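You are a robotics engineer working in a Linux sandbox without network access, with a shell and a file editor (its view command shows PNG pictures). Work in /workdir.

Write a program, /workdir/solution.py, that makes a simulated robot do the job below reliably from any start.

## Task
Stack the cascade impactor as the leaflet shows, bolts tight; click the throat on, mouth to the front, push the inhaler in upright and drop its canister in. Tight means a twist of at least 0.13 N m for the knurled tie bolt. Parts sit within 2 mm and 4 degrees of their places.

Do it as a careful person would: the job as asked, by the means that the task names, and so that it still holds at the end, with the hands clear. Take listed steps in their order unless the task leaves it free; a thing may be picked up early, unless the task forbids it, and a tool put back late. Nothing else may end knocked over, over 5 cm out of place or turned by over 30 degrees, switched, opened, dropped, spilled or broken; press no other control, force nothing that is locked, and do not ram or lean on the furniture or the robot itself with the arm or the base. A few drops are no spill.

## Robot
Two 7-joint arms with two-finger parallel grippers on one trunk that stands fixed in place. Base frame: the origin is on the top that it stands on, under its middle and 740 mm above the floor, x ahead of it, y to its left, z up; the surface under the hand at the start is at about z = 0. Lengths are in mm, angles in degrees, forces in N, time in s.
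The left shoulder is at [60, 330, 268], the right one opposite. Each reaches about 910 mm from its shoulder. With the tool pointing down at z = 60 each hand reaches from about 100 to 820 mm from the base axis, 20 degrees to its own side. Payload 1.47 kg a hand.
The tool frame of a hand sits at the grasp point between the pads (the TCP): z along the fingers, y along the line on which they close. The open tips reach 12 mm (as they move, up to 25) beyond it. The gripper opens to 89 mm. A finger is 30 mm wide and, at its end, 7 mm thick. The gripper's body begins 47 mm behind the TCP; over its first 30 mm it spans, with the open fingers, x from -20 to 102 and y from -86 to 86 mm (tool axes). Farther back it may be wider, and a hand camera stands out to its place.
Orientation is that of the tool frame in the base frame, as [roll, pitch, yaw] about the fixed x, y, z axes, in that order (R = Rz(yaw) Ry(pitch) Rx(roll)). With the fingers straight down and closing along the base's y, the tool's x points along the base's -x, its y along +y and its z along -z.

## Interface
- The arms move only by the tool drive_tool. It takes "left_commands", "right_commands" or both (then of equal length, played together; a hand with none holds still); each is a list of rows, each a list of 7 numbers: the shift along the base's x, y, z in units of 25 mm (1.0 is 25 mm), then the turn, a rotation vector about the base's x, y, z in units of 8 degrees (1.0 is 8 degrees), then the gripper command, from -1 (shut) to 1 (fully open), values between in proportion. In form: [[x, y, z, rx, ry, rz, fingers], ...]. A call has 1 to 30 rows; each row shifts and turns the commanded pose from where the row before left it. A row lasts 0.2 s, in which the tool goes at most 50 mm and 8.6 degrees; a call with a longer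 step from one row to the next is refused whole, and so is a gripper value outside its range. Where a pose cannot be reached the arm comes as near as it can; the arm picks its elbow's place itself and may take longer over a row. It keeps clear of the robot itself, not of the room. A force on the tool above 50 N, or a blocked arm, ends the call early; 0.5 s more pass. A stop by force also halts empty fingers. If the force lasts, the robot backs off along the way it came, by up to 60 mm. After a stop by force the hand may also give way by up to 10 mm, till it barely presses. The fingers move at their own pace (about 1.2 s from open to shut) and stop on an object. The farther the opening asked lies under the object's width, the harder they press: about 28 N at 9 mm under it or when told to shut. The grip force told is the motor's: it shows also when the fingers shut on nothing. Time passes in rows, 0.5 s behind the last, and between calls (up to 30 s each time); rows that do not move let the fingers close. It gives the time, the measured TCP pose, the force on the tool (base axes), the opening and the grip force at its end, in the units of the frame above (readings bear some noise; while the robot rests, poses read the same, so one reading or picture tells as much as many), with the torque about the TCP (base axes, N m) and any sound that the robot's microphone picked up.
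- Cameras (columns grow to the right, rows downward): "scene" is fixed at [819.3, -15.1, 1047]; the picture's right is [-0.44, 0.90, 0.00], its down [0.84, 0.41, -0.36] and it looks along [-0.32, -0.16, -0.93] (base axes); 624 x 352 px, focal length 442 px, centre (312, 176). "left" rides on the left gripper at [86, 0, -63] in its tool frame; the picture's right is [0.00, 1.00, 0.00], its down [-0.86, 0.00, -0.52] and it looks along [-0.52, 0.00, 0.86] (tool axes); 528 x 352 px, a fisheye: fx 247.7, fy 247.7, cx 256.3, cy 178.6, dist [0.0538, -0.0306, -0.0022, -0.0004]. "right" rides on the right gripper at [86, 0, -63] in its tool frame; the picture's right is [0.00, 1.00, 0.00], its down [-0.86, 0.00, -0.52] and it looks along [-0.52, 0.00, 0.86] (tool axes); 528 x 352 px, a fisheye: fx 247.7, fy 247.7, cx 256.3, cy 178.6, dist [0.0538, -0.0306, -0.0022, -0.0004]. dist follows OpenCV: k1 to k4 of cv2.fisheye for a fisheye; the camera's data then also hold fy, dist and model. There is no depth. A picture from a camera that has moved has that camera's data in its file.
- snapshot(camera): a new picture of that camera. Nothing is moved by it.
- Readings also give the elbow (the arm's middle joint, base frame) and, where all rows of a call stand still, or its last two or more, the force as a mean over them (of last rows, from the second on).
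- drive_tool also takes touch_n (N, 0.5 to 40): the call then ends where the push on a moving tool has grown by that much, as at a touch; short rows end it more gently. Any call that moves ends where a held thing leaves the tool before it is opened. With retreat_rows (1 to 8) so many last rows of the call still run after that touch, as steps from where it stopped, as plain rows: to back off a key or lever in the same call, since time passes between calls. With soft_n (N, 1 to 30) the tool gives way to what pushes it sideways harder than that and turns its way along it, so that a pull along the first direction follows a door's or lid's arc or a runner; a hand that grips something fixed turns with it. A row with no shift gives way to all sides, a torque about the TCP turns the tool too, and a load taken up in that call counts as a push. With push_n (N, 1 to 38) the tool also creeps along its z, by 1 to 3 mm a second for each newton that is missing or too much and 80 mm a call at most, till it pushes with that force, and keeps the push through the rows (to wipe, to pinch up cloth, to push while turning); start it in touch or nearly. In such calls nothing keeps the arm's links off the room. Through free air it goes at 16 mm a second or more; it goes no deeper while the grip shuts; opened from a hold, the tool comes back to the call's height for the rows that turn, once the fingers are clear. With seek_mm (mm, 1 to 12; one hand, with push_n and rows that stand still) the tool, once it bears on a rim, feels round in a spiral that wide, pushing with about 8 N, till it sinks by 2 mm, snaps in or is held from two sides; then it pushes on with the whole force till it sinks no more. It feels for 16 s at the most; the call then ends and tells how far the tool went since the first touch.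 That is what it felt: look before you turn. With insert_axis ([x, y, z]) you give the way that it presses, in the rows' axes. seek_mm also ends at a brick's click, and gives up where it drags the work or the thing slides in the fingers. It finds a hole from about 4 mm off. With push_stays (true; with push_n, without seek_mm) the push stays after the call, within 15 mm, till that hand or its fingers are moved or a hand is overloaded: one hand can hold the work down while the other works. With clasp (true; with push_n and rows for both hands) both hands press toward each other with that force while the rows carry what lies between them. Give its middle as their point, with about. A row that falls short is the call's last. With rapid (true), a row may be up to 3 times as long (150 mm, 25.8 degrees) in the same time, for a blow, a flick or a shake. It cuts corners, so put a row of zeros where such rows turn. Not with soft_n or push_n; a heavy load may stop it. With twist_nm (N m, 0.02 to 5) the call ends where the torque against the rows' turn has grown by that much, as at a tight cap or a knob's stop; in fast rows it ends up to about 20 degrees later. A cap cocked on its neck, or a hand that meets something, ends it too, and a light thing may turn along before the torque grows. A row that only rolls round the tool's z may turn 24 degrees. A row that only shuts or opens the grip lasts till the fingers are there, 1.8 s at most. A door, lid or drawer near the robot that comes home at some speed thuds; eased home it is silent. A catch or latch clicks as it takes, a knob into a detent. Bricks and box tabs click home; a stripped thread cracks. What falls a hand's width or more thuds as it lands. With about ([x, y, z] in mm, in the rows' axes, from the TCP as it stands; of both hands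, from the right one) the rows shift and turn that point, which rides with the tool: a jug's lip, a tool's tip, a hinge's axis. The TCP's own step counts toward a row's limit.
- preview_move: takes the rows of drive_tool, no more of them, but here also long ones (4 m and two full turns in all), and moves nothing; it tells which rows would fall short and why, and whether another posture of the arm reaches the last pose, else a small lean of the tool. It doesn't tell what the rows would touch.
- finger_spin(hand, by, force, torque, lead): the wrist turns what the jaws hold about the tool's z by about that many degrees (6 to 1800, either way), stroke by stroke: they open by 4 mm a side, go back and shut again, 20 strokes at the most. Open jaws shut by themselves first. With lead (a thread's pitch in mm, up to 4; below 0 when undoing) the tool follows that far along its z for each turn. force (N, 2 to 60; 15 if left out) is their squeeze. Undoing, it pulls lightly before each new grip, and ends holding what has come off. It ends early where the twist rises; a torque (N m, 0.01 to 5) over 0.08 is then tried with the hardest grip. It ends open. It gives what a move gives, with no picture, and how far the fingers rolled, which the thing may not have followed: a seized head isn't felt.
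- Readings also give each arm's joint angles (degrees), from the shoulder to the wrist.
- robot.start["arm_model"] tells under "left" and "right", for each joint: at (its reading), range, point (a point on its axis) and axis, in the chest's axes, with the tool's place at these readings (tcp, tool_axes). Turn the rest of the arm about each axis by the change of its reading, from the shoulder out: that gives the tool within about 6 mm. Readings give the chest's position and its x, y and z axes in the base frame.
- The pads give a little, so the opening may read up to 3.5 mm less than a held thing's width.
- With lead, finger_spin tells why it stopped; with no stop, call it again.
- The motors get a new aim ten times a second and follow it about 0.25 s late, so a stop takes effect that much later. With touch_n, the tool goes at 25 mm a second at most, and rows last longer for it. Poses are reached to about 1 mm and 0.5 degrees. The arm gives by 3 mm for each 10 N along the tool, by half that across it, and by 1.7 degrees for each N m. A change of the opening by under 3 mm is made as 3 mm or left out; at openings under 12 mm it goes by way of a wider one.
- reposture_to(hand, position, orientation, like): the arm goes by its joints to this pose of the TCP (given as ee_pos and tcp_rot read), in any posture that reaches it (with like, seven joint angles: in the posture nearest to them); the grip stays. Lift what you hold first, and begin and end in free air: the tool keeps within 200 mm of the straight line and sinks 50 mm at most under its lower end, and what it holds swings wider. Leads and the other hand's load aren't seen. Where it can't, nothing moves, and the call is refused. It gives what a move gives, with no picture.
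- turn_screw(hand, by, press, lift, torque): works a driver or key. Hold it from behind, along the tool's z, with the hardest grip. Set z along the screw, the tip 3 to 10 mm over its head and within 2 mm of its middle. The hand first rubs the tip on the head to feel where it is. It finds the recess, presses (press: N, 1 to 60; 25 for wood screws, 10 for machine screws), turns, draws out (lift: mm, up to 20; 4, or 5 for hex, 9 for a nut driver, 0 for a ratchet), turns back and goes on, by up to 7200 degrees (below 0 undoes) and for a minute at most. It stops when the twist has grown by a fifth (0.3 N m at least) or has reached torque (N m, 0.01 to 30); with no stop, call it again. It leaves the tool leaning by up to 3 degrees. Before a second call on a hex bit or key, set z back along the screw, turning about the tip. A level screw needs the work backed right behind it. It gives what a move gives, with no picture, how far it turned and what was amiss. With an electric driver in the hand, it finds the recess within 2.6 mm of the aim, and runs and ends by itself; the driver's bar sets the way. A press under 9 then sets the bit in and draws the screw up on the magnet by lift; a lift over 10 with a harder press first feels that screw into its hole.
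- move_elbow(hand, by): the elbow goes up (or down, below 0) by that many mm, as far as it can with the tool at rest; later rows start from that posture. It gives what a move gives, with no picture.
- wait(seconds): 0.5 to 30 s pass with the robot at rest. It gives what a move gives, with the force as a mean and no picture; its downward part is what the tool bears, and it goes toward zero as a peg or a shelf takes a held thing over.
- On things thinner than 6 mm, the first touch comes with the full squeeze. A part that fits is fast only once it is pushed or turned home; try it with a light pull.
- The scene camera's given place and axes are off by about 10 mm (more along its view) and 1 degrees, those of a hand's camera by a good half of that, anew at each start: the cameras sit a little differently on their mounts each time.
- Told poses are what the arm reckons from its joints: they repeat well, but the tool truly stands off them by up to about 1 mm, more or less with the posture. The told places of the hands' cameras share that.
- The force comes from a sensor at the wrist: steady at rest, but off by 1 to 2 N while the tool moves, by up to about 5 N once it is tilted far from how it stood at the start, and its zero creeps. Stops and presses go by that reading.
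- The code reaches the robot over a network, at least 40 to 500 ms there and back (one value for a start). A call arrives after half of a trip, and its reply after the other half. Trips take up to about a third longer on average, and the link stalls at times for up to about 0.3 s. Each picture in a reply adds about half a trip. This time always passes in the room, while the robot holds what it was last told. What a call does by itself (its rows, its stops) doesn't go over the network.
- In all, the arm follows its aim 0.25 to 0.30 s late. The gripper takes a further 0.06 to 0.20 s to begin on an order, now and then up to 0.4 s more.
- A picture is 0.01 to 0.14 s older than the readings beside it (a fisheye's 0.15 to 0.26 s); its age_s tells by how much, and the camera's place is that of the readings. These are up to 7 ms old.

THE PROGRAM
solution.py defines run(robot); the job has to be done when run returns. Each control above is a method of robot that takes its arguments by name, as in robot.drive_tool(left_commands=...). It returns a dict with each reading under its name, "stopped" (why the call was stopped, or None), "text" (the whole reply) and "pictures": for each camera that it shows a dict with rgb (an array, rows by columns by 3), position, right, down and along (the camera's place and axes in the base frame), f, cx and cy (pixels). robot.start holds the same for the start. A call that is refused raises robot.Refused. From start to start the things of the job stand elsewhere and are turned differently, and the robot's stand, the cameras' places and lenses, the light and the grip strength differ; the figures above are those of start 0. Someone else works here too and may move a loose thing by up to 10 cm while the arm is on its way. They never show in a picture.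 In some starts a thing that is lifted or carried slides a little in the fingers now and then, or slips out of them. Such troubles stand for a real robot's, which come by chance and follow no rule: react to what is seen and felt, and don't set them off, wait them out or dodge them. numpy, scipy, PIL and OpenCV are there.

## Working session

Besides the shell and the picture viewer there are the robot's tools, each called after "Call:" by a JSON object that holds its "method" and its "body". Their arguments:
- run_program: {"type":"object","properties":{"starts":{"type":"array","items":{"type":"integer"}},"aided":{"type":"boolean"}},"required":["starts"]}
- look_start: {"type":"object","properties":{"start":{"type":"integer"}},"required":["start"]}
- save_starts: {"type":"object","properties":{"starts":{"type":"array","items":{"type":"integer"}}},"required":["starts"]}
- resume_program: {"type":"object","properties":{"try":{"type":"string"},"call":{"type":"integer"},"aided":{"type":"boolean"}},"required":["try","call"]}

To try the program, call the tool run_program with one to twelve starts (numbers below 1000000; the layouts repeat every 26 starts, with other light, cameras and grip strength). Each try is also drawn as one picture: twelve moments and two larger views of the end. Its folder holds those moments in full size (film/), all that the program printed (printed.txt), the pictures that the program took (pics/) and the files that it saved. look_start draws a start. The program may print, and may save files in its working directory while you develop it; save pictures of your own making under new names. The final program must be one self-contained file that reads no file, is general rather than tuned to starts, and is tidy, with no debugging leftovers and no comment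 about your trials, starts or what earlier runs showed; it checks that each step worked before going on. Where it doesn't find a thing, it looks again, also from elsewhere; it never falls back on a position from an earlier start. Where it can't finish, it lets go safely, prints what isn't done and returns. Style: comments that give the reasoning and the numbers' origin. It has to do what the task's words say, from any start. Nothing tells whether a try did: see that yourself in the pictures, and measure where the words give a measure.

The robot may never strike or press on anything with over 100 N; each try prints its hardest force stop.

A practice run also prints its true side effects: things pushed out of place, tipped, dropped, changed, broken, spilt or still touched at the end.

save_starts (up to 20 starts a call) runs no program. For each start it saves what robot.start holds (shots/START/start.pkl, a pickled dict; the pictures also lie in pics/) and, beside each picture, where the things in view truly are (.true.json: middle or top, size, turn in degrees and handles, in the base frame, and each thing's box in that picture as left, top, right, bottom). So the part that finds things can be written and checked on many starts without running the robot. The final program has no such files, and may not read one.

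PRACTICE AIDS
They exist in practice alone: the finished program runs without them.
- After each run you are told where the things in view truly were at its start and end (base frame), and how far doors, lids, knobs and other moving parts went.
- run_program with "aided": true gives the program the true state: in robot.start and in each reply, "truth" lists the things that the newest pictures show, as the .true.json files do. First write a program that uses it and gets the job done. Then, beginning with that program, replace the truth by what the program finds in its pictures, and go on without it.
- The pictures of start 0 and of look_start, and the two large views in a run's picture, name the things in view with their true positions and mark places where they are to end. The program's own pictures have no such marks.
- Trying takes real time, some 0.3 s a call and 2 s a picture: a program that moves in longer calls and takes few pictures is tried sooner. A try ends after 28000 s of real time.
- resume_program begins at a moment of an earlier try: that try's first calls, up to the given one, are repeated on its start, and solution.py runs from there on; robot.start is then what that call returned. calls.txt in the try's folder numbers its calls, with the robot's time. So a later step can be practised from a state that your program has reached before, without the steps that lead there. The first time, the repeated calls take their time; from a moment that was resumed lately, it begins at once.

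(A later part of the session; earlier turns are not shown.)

```bash
cd /workdir && ls -la && cat lib0.py && cat main.py
```

```text
total 96
drwxr-xr-x  7 agent agent 4096 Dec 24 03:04 .
drwxr-xr-x 22 root  root  4096 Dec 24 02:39 ..
-rw-r--r--  1 agent agent 4771 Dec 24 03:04 fitdev.py
-rw-r--r--  1 agent agent 5369 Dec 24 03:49 lib0.py
-rw-r--r--  1 agent agent 1339 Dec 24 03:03 m1.py
-rw-r--r--  1 agent agent 1715 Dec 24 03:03 m2.py
-rw-r--r--  1 agent agent 1428 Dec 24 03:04 m3.py
-rw-r--r--  1 agent agent 1950 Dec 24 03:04 m4.py
-rw-r--r--  1 agent agent 3684 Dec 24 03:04 m5.py
-rw-r--r--  1 agent agent 1637 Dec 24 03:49 main.py
drwxr-xr-x  2 agent agent 4096 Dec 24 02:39 pics
drwxr-xr-x  9 agent agent 4096 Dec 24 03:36 runs
drwxr-xr-x 28 agent agent 4096 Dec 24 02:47 shots
-rw-r--r--  1 agent agent 7006 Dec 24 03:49 solution.py
drwxr-xr-x  3 agent agent 4096 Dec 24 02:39 start0
drwxr-xr-x  2 agent agent 4096 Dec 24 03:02 v
-rw-r--r--  1 agent agent  767 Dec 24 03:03 v1.pkl
-rw-r--r--  1 agent agent 1462 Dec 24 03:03 v2.pkl
-rw-r--r--  1 agent agent 1687 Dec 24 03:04 v3.pkl
-rw-r--r--  1 agent agent 3182 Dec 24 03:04 v5.pkl
-rw-r--r--  1 agent agent 2238 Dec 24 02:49 vt.py
import numpy as np, cv2, pickle, math
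from scipy.spatial.transform import Rotation as Rot
np.set_printoptions(precision=2,suppress=True,linewidth=150)
def R_of(rpy): return Rot.from_euler('xyz',rpy,degrees=True).as_matrix()
def rpy_of(R): return Rot.from_matrix(R).as_euler('xyz',degrees=True).tolist()
def Rz(a): return Rot.from_euler('z',a,degrees=True).as_matrix()
def Ry(a): return Rot.from_euler('y',a,degrees=True).as_matrix()
def Rx(a): return Rot.from_euler('x',a,degrees=True).as_matrix()
DOWN=R_of([180,0,180])
CAM=np.array([86,0,-63.])
def ori(yaw,pitch=0): return Rz(yaw)@Ry(-pitch)@DOWN
def gcmd(w): return float(np.clip(2*w/88.8-1,-1,1))
class Bot:
    def __init__(s,robot):
        s.r=robot; s.last=robot.start; s.n=0
        s.G={h:(1.0 if s.last[h+'_opening']>85 else -1.0 if s.last[h+'_grip_force']>10 else gcmd(s.last[h+'_opening'])) for h in ('left','right')}
    def pos(s,h): return np.array(s.last[h+'_ee_pos'])
    def rot(s,h): return R_of(s.last[h+'_tcp_rot'])
    def F(s,h): return np.array(s.last[h+'_force'])
    def yaw(s,h):
        sg=1 if h=='left' else -1; p=s.pos(h); R=s.rot(h)
        y=math.degrees(math.atan2(R[1,1],R[0,1]))-90
        g=sg*s.last[h+'_joint angles'][6]+math.degrees(math.atan2(p[1]-330*sg,p[0]-60))+180
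        return y+360*round((g-y)/360)
    def send(s,h,rows,**kw):
        for i in range(0,len(rows),30):
            s.last=s.r.drive_tool(**{h+'_commands':[[float(v) for v in r] for r in rows[i:i+30]]},**kw)
            if s.last['stopped']: print('STOP',s.last['stopped']); break
        return s.last
    def move(s,h,p,yaw=None,pitch=0,g=None,step=40,astep=8,hold=0,**kw):
        p=np.array(p,float); R0=s.rot(h); y0=s.yaw(h); yaw=y0 if yaw is None else yaw
        if g is not None: s.G[h]=g
        d=p-s.pos(h); L0=Rz(-y0)@R0; rv=Rot.from_matrix(ori(0,pitch)@L0.T).as_rotvec()
        n=max(1,math.ceil(np.linalg.norm(d)/step),math.ceil(math.hypot(np.degrees(np.linalg.norm(rv)),yaw-y0)/astep))
        Rs=[Rz(y0+(yaw-y0)*i/n)@Rot.from_rotvec(rv*i/n).as_matrix()@L0 for i in range(n+1)]
        rows=[list(d/n/25)+list(np.degrees(Rot.from_matrix(Rs[i+1]@Rs[i].T).as_rotvec())/8)+[s.G[h]] for i in range(n)]+[[0]*6+[s.G[h]]]*hold
        return s.send(h,rows,**kw)
    def shift(s,h,d,step=40,hold=0,**kw):
        d=np.array(d,float); n=max(1,math.ceil(np.linalg.norm(d)/step))
        return s.send(h,[list(d/n/25)+[0,0,0,s.G[h]]]*n+[[0]*6+[s.G[h]]]*hold,**kw)
    def grip(s,h,w,n=2):
        s.G[h]=gcmd(w); return s.send(h,[[0]*6+[s.G[h]]]*n)
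    def snap(s,c,name=None):
        r=s.r.snapshot(camera=c); p=r['pictures'][c]
        if name:
            d=dict(p)
            if c!='scene': d.update(tcp=s.pos(c),R=s.rot(c),opening=s.last[c+'_opening'],hand=c)
            pickle.dump(d,open(name+'.pkl','wb'))
        return p
    def st(s,h,t=''):
        L=s.last; print(t,'t',L['clock'],h,L[h+'_ee_pos'],L[h+'_tcp_rot'],'F',L[h+'_force'],'M',L[h+'_ft_torque'],'op',L[h+'_opening'],L[h+'_grip_force'],{k:v for k,v in L.items() if 'sound' in k or 'hear' in k})
    def over(s,h,p,yaw,pitch=0,z=200):
        q=s.pos(h); z=max(z,p[2])
        if q[2]<z-5: s.shift(h,[0,0,z-q[2]])
        s.move(h,[p[0],p[1],z],yaw,pitch)
        if z>p[2]: s.move(h,p,yaw,pitch)
def look(b,h,T,dist,yaw,pitch,name,off=0,z=200):
    # pitch: tilt of the line of sight from straight down
    R=ori(yaw,pitch-31.3+off)
    al=Rz(yaw)@Ry(-pitch)@np.array([0,0,-1.])
    p=np.array(T)-al*dist-R@CAM
    b.over(h,p,yaw,pitch-31.3+off,z); b.shift(h,[0,0,0])
    print(name,p.round(),b.pos(h)-p,b.last[h+'_joint angles'])
    b.snap(h,name)
def tip(w): return float(np.interp(w,[0,10,20,28,36,54,70,89],[24.4,25,25.2,25.1,24.4,22.1,18.7,12.3]))
def fine(b,h,p,yaw,pitch=0):
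    b.move(h,p,yaw,pitch)
    for _ in range(2):
        e=np.array(p)-b.pos(h)
        if np.abs(e).max()<.45: break
        b.shift(h,e)
def pick(b,h,xy,yaw,w,ztip,zsafe,name=None,pitch=0,extra=14):
    z=ztip+tip(w)
    b.G[h]=gcmd(w+extra)
    b.over(h,[*xy,z+70],yaw,pitch,z=zsafe)
    if name: b.snap(h,name+'_pre')
    fine(b,h,[*xy,z+25],yaw,pitch)
    b.shift(h,[0,0,z-b.pos(h)[2]],step=5,touch_n=6)
    b.grip(h,0); b.st(h,'grip '+str(name)); g=b.pos(h)
    b.shift(h,[0,0,70],step=15); b.st(h,'  lifted')
    if name: b.snap(h,name+'_held')
    return g
def place(b,h,xy,yaw,w,z,zsafe,name=None,pitch=0):
    b.over(h,[*xy,z+30],yaw,pitch,z=zsafe)
    if name: b.snap(h,name+'_over')
    fine(b,h,[*xy,z+10],yaw,pitch)
    b.shift(h,[0,0,-18],step=1.5,touch_n=4); b.st(h,'place '+str(name)); t=b.pos(h)
    b.grip(h,w+10); b.shift(h,[0,0,50],step=20)
    if name: b.snap(h,name+'_done')
    return t
def tr(b,keys=('bolt','base','cone','throat','inhaler','canister')):
    r=b.r.snapshot(camera='scene')
    T=r['truth']; T=T['things'] if isinstance(T,dict) and 'things' in T else T
    print('     ',[(t['name'][:9],t['centre'],t['yaw'],t['tilt']) for t in T if any(k in t['name'] for k in keys) and t['centre'][1]<0])
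def extra(b): return [l for l in b.last['text'].split('\n') if not l.startswith(('left_','right_','chest','clock','left j','right j','stopped in'))]
def moveR(b,h,p,R,step=40,**kw):
    d=np.array(p)-b.pos(h); rv=np.degrees(Rot.from_matrix(R@b.rot(h).T).as_rotvec())
    n=max(1,math.ceil(np.linalg.norm(d)/step),math.ceil(np.linalg.norm(rv)/8))
    return b.send(h,[list(d/n/25)+list(rv/n/8)+[b.G[h]]]*n,**kw)
def run(robot):
    b=Bot(robot); h='left'
    B=np.array((539.93,-100.35)); a=-15; ey=Rz(a)[:,1]; ex=Rz(a)[:,0]; B3=np.array([*B,0])
    O=gcmd(27.5); top={1:169.,-1:169.}
    def goto(s):
        p=B3+s*43*ey+[0,0,top[s]-11+25]; b.G[h]=O
        b.over(h,p+[0,0,22],a+180,0,z=p[2]+22); fine(b,h,p+[0,0,15],a+180); b.shift(h,[0,0,p[2]-b.pos(h)[2]],step=5,touch_n=5); b.st(h,'at bolt %d'%s)
        b.send(h,[[0,0,0,0,0,22.5/8,O]]*5)
    def back(): b.move(h,b.pos(h),a+180); b.shift(h,[0,0,22])
    for s in (1,-1):
        goto(s)
        for k in range(8):
            C=gcmd(17)
            b.send(h,[[0]*6+[C]]+[[0,0,-22.5/360/25,0,0,-22.5/8,C]]*12+[[0]*6+[O]]+[[0,0,0,0,0,22.5/8,O]]*12); top[s]-=.75
            if k in(0,7): b.st(h,'stroke'); print(b.last['left_joint angles'])
        back()
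    tr(b,('bolt','base','cone','stage'))
    for k in range(3):
      for s in (1,-1):
        goto(s); b.grip(h,0,1); b.st(h,'shut'); y0=b.yaw(h)
        b.send(h,[[0,0,-8/360/25,0,0,-1,-1]]*27,twist_nm=0.17); b.st(h,'twist %.0f'%(y0-b.yaw(h))); print(extra(b)); top[s]-=(y0-b.yaw(h))/360
        b.G[h]=O; b.send(h,[[0]*6+[O]]); back()
      tr(b,('bolt','base','cone'))
    tr(b,('stage',))
    # throat
    g=pick(b,h,(436,172.4),184.6,30,33,240,'thr')
    p=np.array([*B,g[2]+140])
    b.over(h,p+[0,0,30],a+180,0,z=p[2]+30); b.snap(h,'thr_over'); fine(b,h,p+[0,0,16],a+180)
    for f in (3,8,14,20,26):
        b.shift(h,[0,0,p[2]-8-b.pos(h)[2]],step=1,touch_n=f); b.st(h,'throat push %d'%f); print(b.pos(h)-p,extra(b))
        if 'click' in b.last['text']: break
    b.grip(h,45); b.shift(h,[0,0,45]); b.snap(h,'thr_done'); tr(b)
```

```bash
cd /workdir && cat vt.py && cat fitdev.py && ls runs runs/009_start0
```

```text
import pickle,cv2,numpy as np,sys,glob
def load(f): return pickle.load(open(f,'rb'))
def undist(p,f=400,W=1000,H=800,Rv=None):
    u,v=np.meshgrid(np.arange(W)-W/2,np.arange(H)-H/2)
    d=np.stack([u/f,v/f,np.ones_like(u)],-1)
    if Rv is not None: d=d@Rv.T
    r=np.hypot(d[...,0],d[...,1]); th=np.arctan2(r,d[...,2]); k=p['dist']
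    td=th*(1+k[0]*th**2+k[1]*th**4+k[2]*th**6+k[3]*th**8)/np.maximum(r,1e-9)
    return cv2.remap(p['rgb'][:,:,::-1],(p['cx']+p['f']*td*d[...,0]).astype('f4'),(p['cy']+p['fy']*td*d[...,1]).astype('f4'),cv2.INTER_CUBIC)
def big(p,k=3): return cv2.resize(p['rgb'][:,:,::-1],None,fx=k,fy=k,interpolation=cv2.INTER_CUBIC)
def ray(p,u,v):
    x=(np.asarray(u,float)-p['cx'])/p['f']; y=(np.asarray(v,float)-p['cy'])/p.get('fy',p['f'])
    if 'dist' in p:
        td=np.hypot(x,y); th=td.copy(); k=p['dist']
        for _ in range(20): th=td/(1+k[0]*th**2+k[1]*th**4+k[2]*th**6+k[3]*th**8)
        s=np.sin(th)/np.maximum(td,1e-9); d=np.stack([x*s,y*s,np.cos(th)],-1)
    else:
        d=np.stack([x,y,np.ones_like(x)],-1); d/=np.linalg.norm(d,axis=-1,keepdims=True)
    return d@np.array([p['right'],p['down'],p['along']])
def proj(p,X):
    d=(np.asarray(X,float)-p['position'])@np.array([p['right'],p['down'],p['along']]).T
    if 'dist' in p:
        r=np.hypot(d[...,0],d[...,1]); th=np.arctan2(r,d[...,2]); k=p['dist']
        td=th*(1+k[0]*th**2+k[1]*th**4+k[2]*th**6+k[3]*th**8)/np.maximum(r,1e-9)
    else: td=1/d[...,2]
    return np.stack([p['cx']+p['f']*td*d[...,0],p['cy']+p.get('fy',p['f'])*td*d[...,1]],-1)
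def onz(p,u,v,z):
    d=ray(p,u,v); return p['position']+d*((z-p['position'][2])/d[...,2])[...,None]
def tri(obs):
    A=np.zeros((3,3)); b=np.zeros(3)
    for p,u,v in obs:
        d=ray(p,u,v); M=np.eye(3)-np.outer(d,d); A+=M; b+=M@p['position']
    return np.linalg.solve(A,b)
def plane(p,o,a,b,W,H,res):
    u,v=np.meshgrid((np.arange(W)-W/2)*res,(np.arange(H)-H/2)*res)
    q=proj(p,np.array(o)+u[...,None]*np.array(a)+v[...,None]*np.array(b)).astype('f4')
    return cv2.remap(p['rgb'][:,:,::-1],q[...,0],q[...,1],cv2.INTER_CUBIC)
def grid(ims,n):
    ims=list(ims)
    while len(ims)%n: ims.append(ims[0]*0)
    return np.vstack([np.hstack(ims[k:k+n]) for k in range(0,len(ims),n)])
# development fitter: shape parameters free
import numpy as np, cv2, pickle, math
from scipy.spatial.transform import Rotation as Rot
from scipy.optimize import least_squares
from vt import *
np.set_printoptions(precision=2,suppress=True,linewidth=150)
def Rz(a): return Rot.from_euler('z',a,degrees=True).as_matrix()
def calp(p,c):
    A=np.array([p['right'],p['down'],p['along']]); q=dict(p)
    q['position']=p['position']+np.asarray(c[:3])@A
    B=Rot.from_rotvec(np.radians(c[3:6])).as_matrix().T@A
    q['right'],q['down'],q['along']=B; q['f']=p['f']*(1+c[6]/100); q['fy']=q['f']; q['cx']=p['cx']+c[7]; q['cy']=p['cy']+c[8]; return q
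def circ(x,y,z,r,n=48):
    a=np.arange(n)*2*np.pi/n; c,s=np.cos(a),np.sin(a)
    return np.c_[x+r*c,y+r*s,z+0*a],np.c_[-s,c,0*a]
def seg(a,b,n=10):
    a,b=np.array(a,float),np.array(b,float); t=np.linspace(.1,.9,n)[:,None]
    return a+(b-a)*t,np.tile((b-a)/np.linalg.norm(b-a),(n,1))
def rect(x0,x1,y0,y1,z,n=10):
    C=[(x0,y0,z),(x1,y0,z),(x1,y1,z),(x0,y1,z)]
    return [seg(C[i],C[(i+1)%4],n) for i in range(4)]
def wall(eye,x,y,z0,z1,r,n=8):
    d=eye[:2]-[x,y]; D=np.linalg.norm(d); a=math.atan2(d[1],d[0]); b=math.acos(min(r/D,1))
    return [seg((x+r*math.cos(t),y+r*math.sin(t),z0),(x+r*math.cos(t),y+r*math.sin(t),z1),n) for t in (a-b,a+b)]
def cyl(x,y,z0,z1,r,ri=-1,r1=None):
    r1=r if r1 is None else r1
    def f(P):
        q=np.hypot(P[...,0]-x,P[...,1]-y)
        return (q<r+(r1-r)*(P[...,2]-z0)/(z1-z0)-.05)&(q>ri+.05)&(P[...,2]>z0)&(P[...,2]<z1-.05)
    return f
def box(x0,x1,y0,y1,z0,z1):
    return lambda P:(P[...,0]>x0+.05)&(P[...,0]<x1-.05)&(P[...,1]>y0+.05)&(P[...,1]<y1-.05)&(P[...,2]>z0)&(P[...,2]<z1-.05)
STEPS=np.r_[.3,.6,np.arange(1,12),np.arange(12,130,2.5)]
def samples(p,obj,v):
    fn,pk=obj; x,y,z,a=[v[k] if isinstance(k,str) else k for k in pk]; R=Rz(a); t=np.array([x,y,z])
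    eye=(p['position']-t)@R
    E,S=fn(v,eye); P=np.vstack([e[0] for e in E]); T=np.vstack([e[1] for e in E])
    return P,T,R,t,eye,S
def visible(P,eye,S):
    d=eye-P; d/=np.linalg.norm(d,axis=1,keepdims=True); Q=P[:,None]+d[:,None]*STEPS[:,None]
    h=np.zeros(len(P),bool)
    for s in S: h|=s(Q).any(1)
    return ~h
def okpix(q):
    return (q[:,1]>4)&(q[:,1]<330)&(np.hypot(q[:,0]-256,q[:,1]-178)<255)&~((q[:,1]>215)&(abs(q[:,0]-260)>75))
def measure(p,q,n,rad):
    if 'im' not in p: p['im']=np.sqrt(p['rgb'].astype('f4')+4)
    s=np.arange(-rad-1.5,rad+1.6,.25); xy=(q[:,None]+n[:,None]*s[:,None]).astype('f4'); t=np.c_[-n[:,1],n[:,0]][:,None].astype('f4')
    pr=sum(cv2.remap(p['im'],(xy+k*t)[...,0],(xy+k*t)[...,1],cv2.INTER_CUBIC) for k in (-1,0,1))/3
    g=np.linalg.norm(pr[:,4:]-pr[:,:-4],axis=2); s=s[2:-2]
    pk=(g[:,1:-1]>=g[:,:-2])&(g[:,1:-1]>g[:,2:])&(g[:,1:-1]>.35)
    sc=np.where(pk,np.sqrt(g[:,1:-1])*np.exp(-.5*(s[1:-1]/rad)**2*2),0); i=sc.argmax(1); k=np.arange(len(q))
    a,b,c=g[k,i],g[k,i+1],g[k,i+2]
    return s[i+1]+.125*(a-c)/np.minimum(a-2*b+c,-1e-6),sc[k,i]>0
def cal_of(v,h): return np.array([v.get(h+str(i),0) for i in range(9)])
def fit(pairs,v,free,rads,verbose=True):
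    for rad in rads:
        C=[]
        for p,o in pairs:
            pc=calp(p,cal_of(v,p['hand'])); P,T,R,t,eye,S=samples(pc,o,v)
            q=proj(pc,P@R.T+t); d=proj(pc,(P+T*.1)@R.T+t)-q; d/=np.linalg.norm(d,axis=1,keepdims=True); n=np.c_[-d[:,1],d[:,0]]
            m=visible(P,eye,S)&okpix(q)
            off,ok=measure(p,q,n,rad); m&=ok
            C.append((p,o,m,(q+n*off[:,None])[m],n[m]))
        def res(x):
            w=dict(v); w.update(zip(free,x)); out=[]
            for p,o,m,q,n in C:
                pc=calp(p,cal_of(w,p['hand'])); P,T,R,t,eye,S=samples(pc,o,w)
                out.append(((proj(pc,P[m]@R.T+t)-q)*n).sum(1))
            return np.concatenate(out)
        x=np.array([v[k] for k in free],float)
        r0=res(x); J=np.array([(res(x+.01*e)-r0)/.01 for e in np.eye(len(x))]).T; dx=np.zeros(len(x))
        for it in range(15):
            r=r0+J@dx; w=1/(1+(r/(rad*.25))**2)
            dx=-np.linalg.solve((J.T*w)@J+.05*np.eye(len(x)),(J.T*w)@r0)
        v.update(zip(free,x+dx))
    if verbose: print('n',len(r),'med',np.median(abs(r)).round(2),{k:round(float(v[k]),2) for k in free})
def draw(p,objs,v,centre=None,size=160,out=470):
    pc=calp(p,cal_of(v,p['hand'])); Q=[]
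    for o in objs:
        P,T,R,t,eye,S=samples(pc,o,v); Q.append(proj(pc,P[visible(P,eye,S)]@R.T+t))
    Q=np.vstack(Q); c=(Q.min(0)+Q.max(0))/2; size=(Q.max(0)-Q.min(0)).max()*1.25+6; k=out/size
    M=np.array([[k,0,out/2-k*c[0]],[0,k,out/2-k*c[1]]])
    im=cv2.warpAffine((255*(p['rgb'][:,:,::-1]/255.)**.7).astype('u1'),M,(out,out),flags=cv2.INTER_CUBIC)
    for q in Q: cv2.circle(im,tuple(np.round((M[:,:2]@q+M[:,2])*4).astype(int)),5,(255,0,255),-1,cv2.LINE_AA,2)
    return im
runs:
003_start0
004_start0
005_start0
006_start0
007_start0
008_start0
009_start0

runs/009_start0:
calls.txt
film
film.png
pics
printed.txt
solution.py
```

Call:
{"method": "resume_program", "body": {"try": "009_start0", "call": 314, "aided": true}}

```text
start 0: the program ran to its end; ended at 742 s after 121 calls; force stops 0; side effects: none; picture: runs/010_start0/film.png
truly, at the start (base frame, mm): impactor base middle [529.0, -98.0, 26.0], turned 75.0 degrees; black filter cassette middle [624.0, 190.0, 14.0], turned 95.0 degrees; purple impactor stage middle [448.0, -441.0, 19.0], turned 95.0 degrees; collection cup middle [629.0, 122.0, 14.0], turned 95.0 degrees; blue impactor stage middle [535.0, -433.0, 19.0], turned 95.0 degrees; collection cup middle [635.0, 55.0, 14.0], turned 95.0 degrees; green impactor stage middle [440.0, -355.0, 19.0], turned 95.0 degrees; collection cup middle [606.0, -256.0, 14.0], turned 95.0 degrees; yellow impactor stage middle [520.0, -262.0, 19.0], turned 95.0 degrees; collection cup middle [614.0, -340.0, 14.0], turned 95.0 degrees; orange impactor stage middle [433.0, -270.0, 19.0], turned 95.0 degrees; collection cup middle [621.0, -425.0, 14.0], turned 95.0 degrees; red impactor stage middle [527.0, -348.0, 19.0], turned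 95.0 degrees; inlet cone middle [459.0, 77.0, 26.0], turned 95.0 degrees; test inhaler middle [557.0, 61.0, 36.0], turned 95.0 degrees; test canister middle [553.0, 158.0, 36.0], turned 95.0 degrees
truly, at the end (base frame, mm): impactor base middle [530.0, -98.0, 26.0], turned 75.0 degrees; purple impactor stage middle [540.0, -101.0, 31.0], turned 95.0 degrees; blue impactor stage middle [539.0, -101.0, 49.0], turned 94.0 degrees; green impactor stage middle [538.0, -101.0, 67.0], turned 94.0 degrees; collection cup middle [561.0, -295.0, 14.0], turned 97.0 degrees; yellow impactor stage middle [539.0, -101.0, 85.0], turned 93.0 degrees; orange impactor stage middle [540.0, -101.0, 103.0], turned 95.0 degrees; red impactor stage middle [540.0, -101.0, 121.0], turned 96.0 degrees; inlet cone middle [540.0, -100.0, 146.0], turned 75.0 degrees; test inhaler middle [557.0, 61.0, 36.0], turned 95.0 degrees; test canister middle [553.0, 158.0, 36.0], turned 95.0 degrees; knurled tie bolt middle [552.0, -59.0, 103.0], turned -6.0 degrees; knurled tie bolt middle [529.0, -142.0, 103.0], turned 17.0 degrees; throat middle [550.0, -103.0, 176.0], turned 75.0 degrees; stage board middle [524.0, -348.0, 4.0], turned 95.0 degrees; impactor leaflet middle [230.0, -381.0, 133.0], turned 92.0 degrees
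, 0.0, 0.03] op 27.7 0.1 {}
shut t 693.3 left [528.7, -141.0, 177.0] [179.8, 0.0, 97.4] F [2.5, -0.1, 0.7] M [-0.07, -0.03, 0.01] op 21.6 27.6 {}
STOP stopped in row 2 (left hand): the torque grew by the amount asked; the commanded pose is now the measured one
twist 4 t 694.5 left [528.8, -141.0, 177.0] [179.8, 0.0, 93.8] F [1.3, 0.9, 0.8] M [-0.11, 0.02, -0.11] op 21.6 27.6 {}
[]
      [('impactor ', [530.0, -98.0, 26.0], 75.0, 0), ('inlet con', [540.0, -100.0, 146.0], 75.0, 0), ('knurled t', [552.0, -59.0, 103.0], -6.0, 0), ('knurled t', [529.0, -142.0, 103.0], 17.0, 0)]
      [('purple im', [540.0, -101.0, 31.0], 95.0, 0), ('blue impa', [539.0, -101.0, 49.0], 94.0, 0), ('green imp', [538.0, -101.0, 67.0], 94.0, 0), ('yellow im', [539.0, -101.0, 85.0], 93.0, 0), ('orange im', [539.0, -100.0, 103.0], 95.0, 0), ('red impac', [540.0, -101.0, 121.0], 96.0, 0), ('stage boa', [524.0, -348.0, 4.0], 95.0, 0)]
grip thr t 712.5 left [434.9, 172.7, 58.0] [179.8, 0.0, 4.6] F [-0.1, 0.2, 0.4] M [-0.07, 0.02, 0.03] op 30.0 28.3 {}
  lifted t 714.3 left [435.4, 172.1, 127.9] [179.8, 0.0, 4.6] F [0.0, 0.4, -0.7] M [-0.08, 0.02, 0.02] op 30.0 28.0 {}
STOP stopped in row 19 (left hand): the force on the tool changed by as much as was asked; the commanded pose now lies on the row's line, as far along as the tool got
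throat push 3 t 726.8 left [540.2, -100.3, 198.5] [180.0, 0.0, -15.1] F [0.3, 0.4, 1.0] M [-0.06, 0.06, 0.02] op 30.0 27.9 {}
[0.27 0.05 0.5 ] []
STOP stopped in row 9 (left hand): the force on the tool changed by as much as was asked; the commanded pose now lies on the row's line, as far along as the tool got
throat push 8 t 729.6 left [540.2, -100.2, 198.5] [179.8, -0.2, -15.1] F [0.2, 0.5, 0.8] M [-0.1, 0.04, 0.03] op 30.0 28.1 {}
[0.27 0.15 0.5 ] []
throat push 14 t 732.2 left [540.6, -100.3, 198.3] [179.8, -0.3, -14.9] F [-2.1, 2.0, 10.5] M [0.03, 0.14, 0.02] op 30.0 27.4 {}
[0.67 0.05 0.3 ] []
throat push 20 t 734.8 left [540.4, -100.0, 197.5] [179.9, -0.3, -14.8] F [-6.5, 7.8, 20.0] M [0.13, 0.25, 0.01] op 30.0 28.2 {'heard': 'snap'}
[ 0.47  0.35 -0.5 ] ['heard: snap']
throat push 26 t 737.3 left [541.7, -100.2, 196.3] [179.8, -0.9, -14.8] F [-8.2, 8.9, 26.8] M [0.22, 0.17, 0.0] op 30.0 28.2 {}
[ 1.77  0.15 -1.7 ] []
      [('impactor ', [530.0, -98.0, 26.0], 75.0, 0), ('inlet con', [540.0, -100.0, 146.0], 75.0, 0), ('knurled t', [552.0, -59.0, 103.0], -6.0, 0), ('knurled t', [529.0, -142.0, 103.0], 17.0, 0), ('throat', [550.0, -103.0, 176.0], 75.0, 0)]
```

```bash
cd /workdir && cat runs/010_start0/printed.txt; ls runs/010_start0 runs/010_start0/film; tail -130 runs/010_start0/calls.txt | cut -c1-150 | head -60
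```

```text
at bolt 1 t 468.4 left [551.7, -59.1, 183.7] [-180.0, 0.0, -14.9] F [-0.1, 0.2, 0.2] M [-0.05, -0.02, 0.01] op 27.7 0.0 {}
stroke t 476.9 left [551.3, -58.2, 182.4] [-180.0, 0.2, 97.8] F [0.0, 0.0, 0.1] M [-0.01, -0.01, 0.0] op 28.0 0.0 {}
[45.8, 33.2, -10.3, 79.2, 6.3, 68.0, 132.6]
stroke t 523.6 left [551.4, -58.7, 174.2] [179.9, 0.1, 97.7] F [0.0, 0.5, -0.1] M [-0.09, 0.0, 0.01] op 27.2 0.1 {}
[46.2, 33.7, -10.8, 79.8, 6.5, 66.9, 132.3]
at bolt -1 t 535.6 left [529.2, -141.6, 183.1] [-179.8, 0.1, -15.2] F [-0.1, 0.3, 0.1] M [-0.07, -0.02, 0.02] op 27.2 0.1 {}
stroke t 544.3 left [529.1, -141.6, 181.9] [-180.0, 0.0, 97.8] F [-0.1, 0.4, -0.1] M [-0.08, -0.02, 0.01] op 27.2 0.0 {}
[51.7, 43.5, -11.3, 62.5, 8.0, 74.7, 139.1]
stroke t 591.6 left [529.4, -141.4, 174.0] [179.9, 0.3, 97.6] F [-0.2, 0.6, 0.1] M [-0.1, -0.04, 0.01] op 28.0 0.0 {}
[52.0, 43.3, -11.6, 64.2, 8.4, 72.9, 138.7]
      [('impactor ', [530.0, -98.0, 26.0], 75.0, 0), ('purple im', [540.0, -101.0, 31.0], 95.0, 0), ('blue impa', [539.0, -101.0, 49.0], 94.0, 0), ('green imp', [538.0, -101.0, 67.0], 94.0, 0), ('yellow im', [539.0, -101.0, 85.0], 93.0, 0), ('orange im', [539.0, -100.0, 103.0], 95.0, 0), ('red impac', [540.0, -101.0, 121.0], 96.0, 0), ('inlet con', [540.0, -100.0, 146.0], 74.0, 0), ('knurled t', [552.0, -59.0, 103.0], 127.0, 0), ('knurled t', [529.0, -142.0, 104.0], 140.0, 0), ('stage boa', [524.0, -348.0, 4.0], 95.0, 0)]
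STOP stopped in row 3 (left hand): the force on the tool changed by as much as was asked; the commanded pose now lies on the row's line, as far along as the tool got
at bolt 1 t 601.6 left [551.1, -59.4, 180.6] [-180.0, -0.1, -14.7] F [-0.2, 0.8, 0.7] M [-0.1, 0.0, 0.02] op 28.0 0.0 {}
shut t 604.9 left [551.7, -59.3, 180.8] [-180.0, 0.3, 97.6] F [0.3, 0.3, 0.2] M [-0.1, -0.08, 0.05] op 21.6 27.9 {}
STOP stopped in row 17 (left hand): the torque grew by the amount asked; the commanded pose is now the measured one
twist 128 t 610.4 left [551.6, -59.1, 180.5] [179.9, 0.2, -30.2] F [0.1, 0.7, 0.4] M [-0.04, -0.04, -0.04] op 21.6 27.8 {}
[]
at bolt -1 t 618.2 left [528.7, -142.1, 177.2] [-179.8, -0.2, -14.9] F [-0.3, 0.4, 0.2] M [-0.08, -0.04, 0.02] op 27.7 0.0 {}
shut t 621.5 left [528.9, -141.8, 177.7] [179.8, -0.1, 97.3] F [-0.3, 0.4, 0.2] M [-0.06, -0.05, 0.02] op 22.1 28.0 {}
STOP stopped in row 15 (left hand): the torque grew by the amount asked; the commanded pose is now the measured one
twist 114 t 627.9 left [529.4, -142.2, 177.4] [179.8, -0.1, -16.4] F [-0.6, 0.5, 0.6] M [-0.02, -0.08, -0.09] op 22.1 27.8 {}
[]
      [('impactor ', [530.0, -98.0, 26.0], 75.0, 0), ('inlet con', [540.0, -100.0, 146.0], 75.0, 0), ('knurled t', [552.0, -59.0, 103.0], 0.0, 0), ('knurled t', [529.0, -142.0, 103.0], 28.0, 0)]
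STOP stopped in row 4 (left hand): the force on the tool changed by as much as was asked; the commanded pose now lies on the row's line, as far along as the tool got
at bolt 1 t 638.2 left [551.0, -58.6, 180.3] [-179.9, 0.1, -14.8] F [-0.3, 0.7, 1.1] M [-0.09, -0.01, 0.02] op 27.7 0.0 {}
shut t 641.5 left [551.5, -58.7, 180.3] [-179.7, -0.1, 97.7] F [2.3, -0.1, 0.3] M [-0.05, -0.06, -0.01] op 21.6 28.2 {}
STOP stopped in row 2 (left hand): the torque grew by the amount asked; the commanded pose is now the measured one
twist 2 t 642.7 left [551.6, -58.7, 180.3] [-179.7, -0.1, 95.3] F [1.0, 0.5, 0.5] M [-0.09, 0.03, -0.02] op 21.6 27.5 {}
[]
at bolt -1 t 654.5 left [529.1, -141.9, 176.6] [179.8, 0.0, -14.8] F [-0.2, 0.5, 0.3] M [-0.09, -0.02, 0.03] op 27.7 0.1 {}
shut t 658.1 left [529.0, -142.3, 176.6] [-179.7, 0.4, 97.3] F [-2.0, 0.6, 0.6] M [-0.11, 0.06, 0.01] op 22.1 27.4 {}
STOP stopped in row 3 (left hand): the torque grew by the amount asked; the commanded pose is now the measured one
twist 8 t 659.4 left [528.9, -142.3, 176.6] [-179.9, 0.3, 89.1] F [-0.9, 0.1, 0.4] M [-0.04, -0.02, -0.07] op 22.1 28.1 {}
[]
      [('impactor ', [530.0, -98.0, 26.0], 75.0, 0), ('inlet con', [540.0, -100.0, 146.0], 75.0, 0), ('knurled t', [552.0, -59.0, 103.0], -3.0, 0), ('knurled t', [529.0, -142.0, 103.0], 20.0, 0)]
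at bolt 1 t 672.6 left [551.7, -58.2, 176.4] [-179.9, 0.1, -15.1] F [-0.1, 0.1, 0.2] M [-0.03, -0.01, 0.02] op 27.7 0.0 {}
shut t 676.1 left [551.7, -58.7, 176.4] [-179.7, 0.3, 97.4] F [0.8, -0.1, 0.1] M [-0.02, -0.06, -0.01] op 21.6 27.6 {}
STOP stopped in row 2 (left hand): the torque grew by the amount asked; the commanded pose is now the measured one
twist 4 t 677.3 left [551.8, -58.7, 176.4] [-179.7, 0.3, 93.5] F [0.5, 0.6, 0.4] M [-0.08, 0.01, -0.06] op 21.6 27.8 {}
[]
at bolt -1 t 689.8 left [528.9, -141.6, 176.7] [179.8, 0.2, -15.1] F [0.0, 0.4, 0.4] M [-0.07, 0.0, 0.03] op 27.7 0.1 {}
shut t 693.3 left [528.7, -141.0, 177.0] [179.8, 0.0, 97.4] F [2.5, -0.1, 0.7] M [-0.07, -0.03, 0.01] op 21.6 27.6 {}
STOP stopped in row 2 (left hand): the torque grew by the amount asked; the commanded pose is now the measured one
twist 4 t 694.5 left [528.8, -141.0, 177.0] [179.8, 0.0, 93.8] F [1.3, 0.9, 0.8] M [-0.11, 0.02, -0.11] op 21.6 27.6 {}
[]
      [('impactor ', [530.0, -98.0, 26.0], 75.0, 0), ('inlet con', [540.0, -100.0, 146.0], 75.0, 0), ('knurled t', [552.0, -59.0, 103.0], -6.0, 0), ('knurled t', [529.0, -142.0, 103.0], 17.0, 0)]
      [('purple im', [540.0, -101.0, 31.0], 95.0, 0), ('blue impa', [539.0, -101.0, 49.0], 94.0, 0), ('green imp', [538.0, -101.0, 67.0], 94.0, 0), ('yellow im', [539.0, -101.0, 85.0], 93.0, 0), ('orange im', [539.0, -100.0, 103.0], 95.0, 0), ('red impac', [540.0, -101.0, 121.0], 96.0, 0), ('stage boa', [524.0, -348.0, 4.0], 95.0, 0)]
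grip thr t 712.5 left [434.9, 172.7, 58.0] [179.8, 0.0, 4.6] F [-0.1, 0.2, 0.4] M [-0.07, 0.02, 0.03] op 30.0 28.3 {}
  lifted t 714.3 left [435.4, 172.1, 127.9] [179.8, 0.0, 4.6] F [0.0, 0.4, -0.7] M [-0.08, 0.02, 0.02] op 30.0 28.0 {}
STOP stopped in row 19 (left hand): the force on the tool changed by as much as was asked; the commanded pose now lies on the row's line, as far along as the tool got
throat push 3 t 726.8 left [540.2, -100.3, 198.5] [180.0, 0.0, -15.1] F [0.3, 0.4, 1.0] M [-0.06, 0.06, 0.02] op 30.0 27.9 {}
[0.27 0.05 0.5 ] []
STOP stopped in row 9 (left hand): the force on the tool changed by as much as was asked; the commanded pose now lies on the row's line, as far along as the tool got
throat push 8 t 729.6 left [540.2, -100.2, 198.5] [179.8, -0.2, -15.1] F [0.2, 0.5, 0.8] M [-0.1, 0.04, 0.03] op 30.0 28.1 {}
[0.27 0.15 0.5 ] []
throat push 14 t 732.2 left [540.6, -100.3, 198.3] [179.8, -0.3, -14.9] F [-2.1, 2.0, 10.5] M [0.03, 0.14, 0.02] op 30.0 27.4 {}
[0.67 0.05 0.3 ] []
throat push 20 t 734.8 left [540.4, -100.0, 197.5] [179.9, -0.3, -14.8] F [-6.5, 7.8, 20.0] M [0.13, 0.25, 0.01] op 30.0 28.2 {'heard': 'snap'}
[ 0.47  0.35 -0.5 ] ['heard: snap']
throat push 26 t 737.3 left [541.7, -100.2, 196.3] [179.8, -0.9, -14.8] F [-8.2, 8.9, 26.8] M [0.22, 0.17, 0.0] op 30.0 28.2 {}
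[ 1.77  0.15 -1.7 ] []
      [('impactor ', [530.0, -98.0, 26.0], 75.0, 0), ('inlet con', [540.0, -100.0, 146.0], 75.0, 0), ('knurled t', [552.0, -59.0, 103.0], -6.0, 0), ('knurled t', [529.0, -142.0, 103.0], 17.0, 0), ('throat', [550.0, -103.0, 176.0], 75.0, 0)]
runs/010_start0:
calls.txt
film
film.png
pics
printed.txt
solution.py
thr_done.pkl
thr_held.pkl
thr_over.pkl
thr_pre.pkl

runs/010_start0/film:
00_393s.png
01_436s.png
02_461s.png
03_490s.png
04_544s.png
05_578s.png
06_629s.png
07_631s.png
08_666s.png
09_701s.png
10_740s.png
11_742s.png
306 449.5 s drive_tool
307 450.5 s drive_tool
308 451.6 s drive_tool
309 452.6 s drive_tool
310 456.1 s drive_tool
311 461.0 s drive_tool
312 462.7 s drive_tool
313 463.9 s drive_tool
314 464.2 s snapshot
315 466.0 s drive_tool
316 467.0 s drive_tool
317 468.4 s drive_tool
318 470.3 s drive_tool
319 476.9 s drive_tool
320 483.5 s drive_tool
321 490.4 s drive_tool
322 497.0 s drive_tool
323 503.6 s drive_tool
324 510.3 s drive_tool
325 516.9 s drive_tool
326 523.6 s drive_tool
327 527.4 s drive_tool
328 528.4 s drive_tool
329 529.5 s drive_tool
330 530.9 s drive_tool
331 531.9 s drive_tool
332 532.9 s drive_tool
333 534.0 s drive_tool
334 535.6 s drive_tool
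335 537.6 s drive_tool
336 544.3 s drive_tool
337 551.1 s drive_tool
338 557.9 s drive_tool
339 564.6 s drive_tool
340 571.5 s drive_tool
341 578.3 s drive_tool
342 585.0 s drive_tool
343 591.6 s drive_tool
344 595.4 s drive_tool
345 596.6 s drive_tool
346 596.9 s snapshot
347 598.6 s drive_tool
348 599.8 s drive_tool
349 601.6 s drive_tool
350 603.4 s drive_tool
351 604.9 s drive_tool
352 610.4 s drive_tool
353 611.6 s drive_tool
354 612.8 s drive_tool
355 614.0 s drive_tool
356 615.6 s drive_tool
357 616.6 s drive_tool
358 618.2 s drive_tool
359 620.1 s drive_tool
360 621.5 s drive_tool
361 627.9 s drive_tool
362 629.1 s drive_tool
363 630.1 s drive_tool
364 631.1 s drive_tool
365 631.4 s snapshot
```

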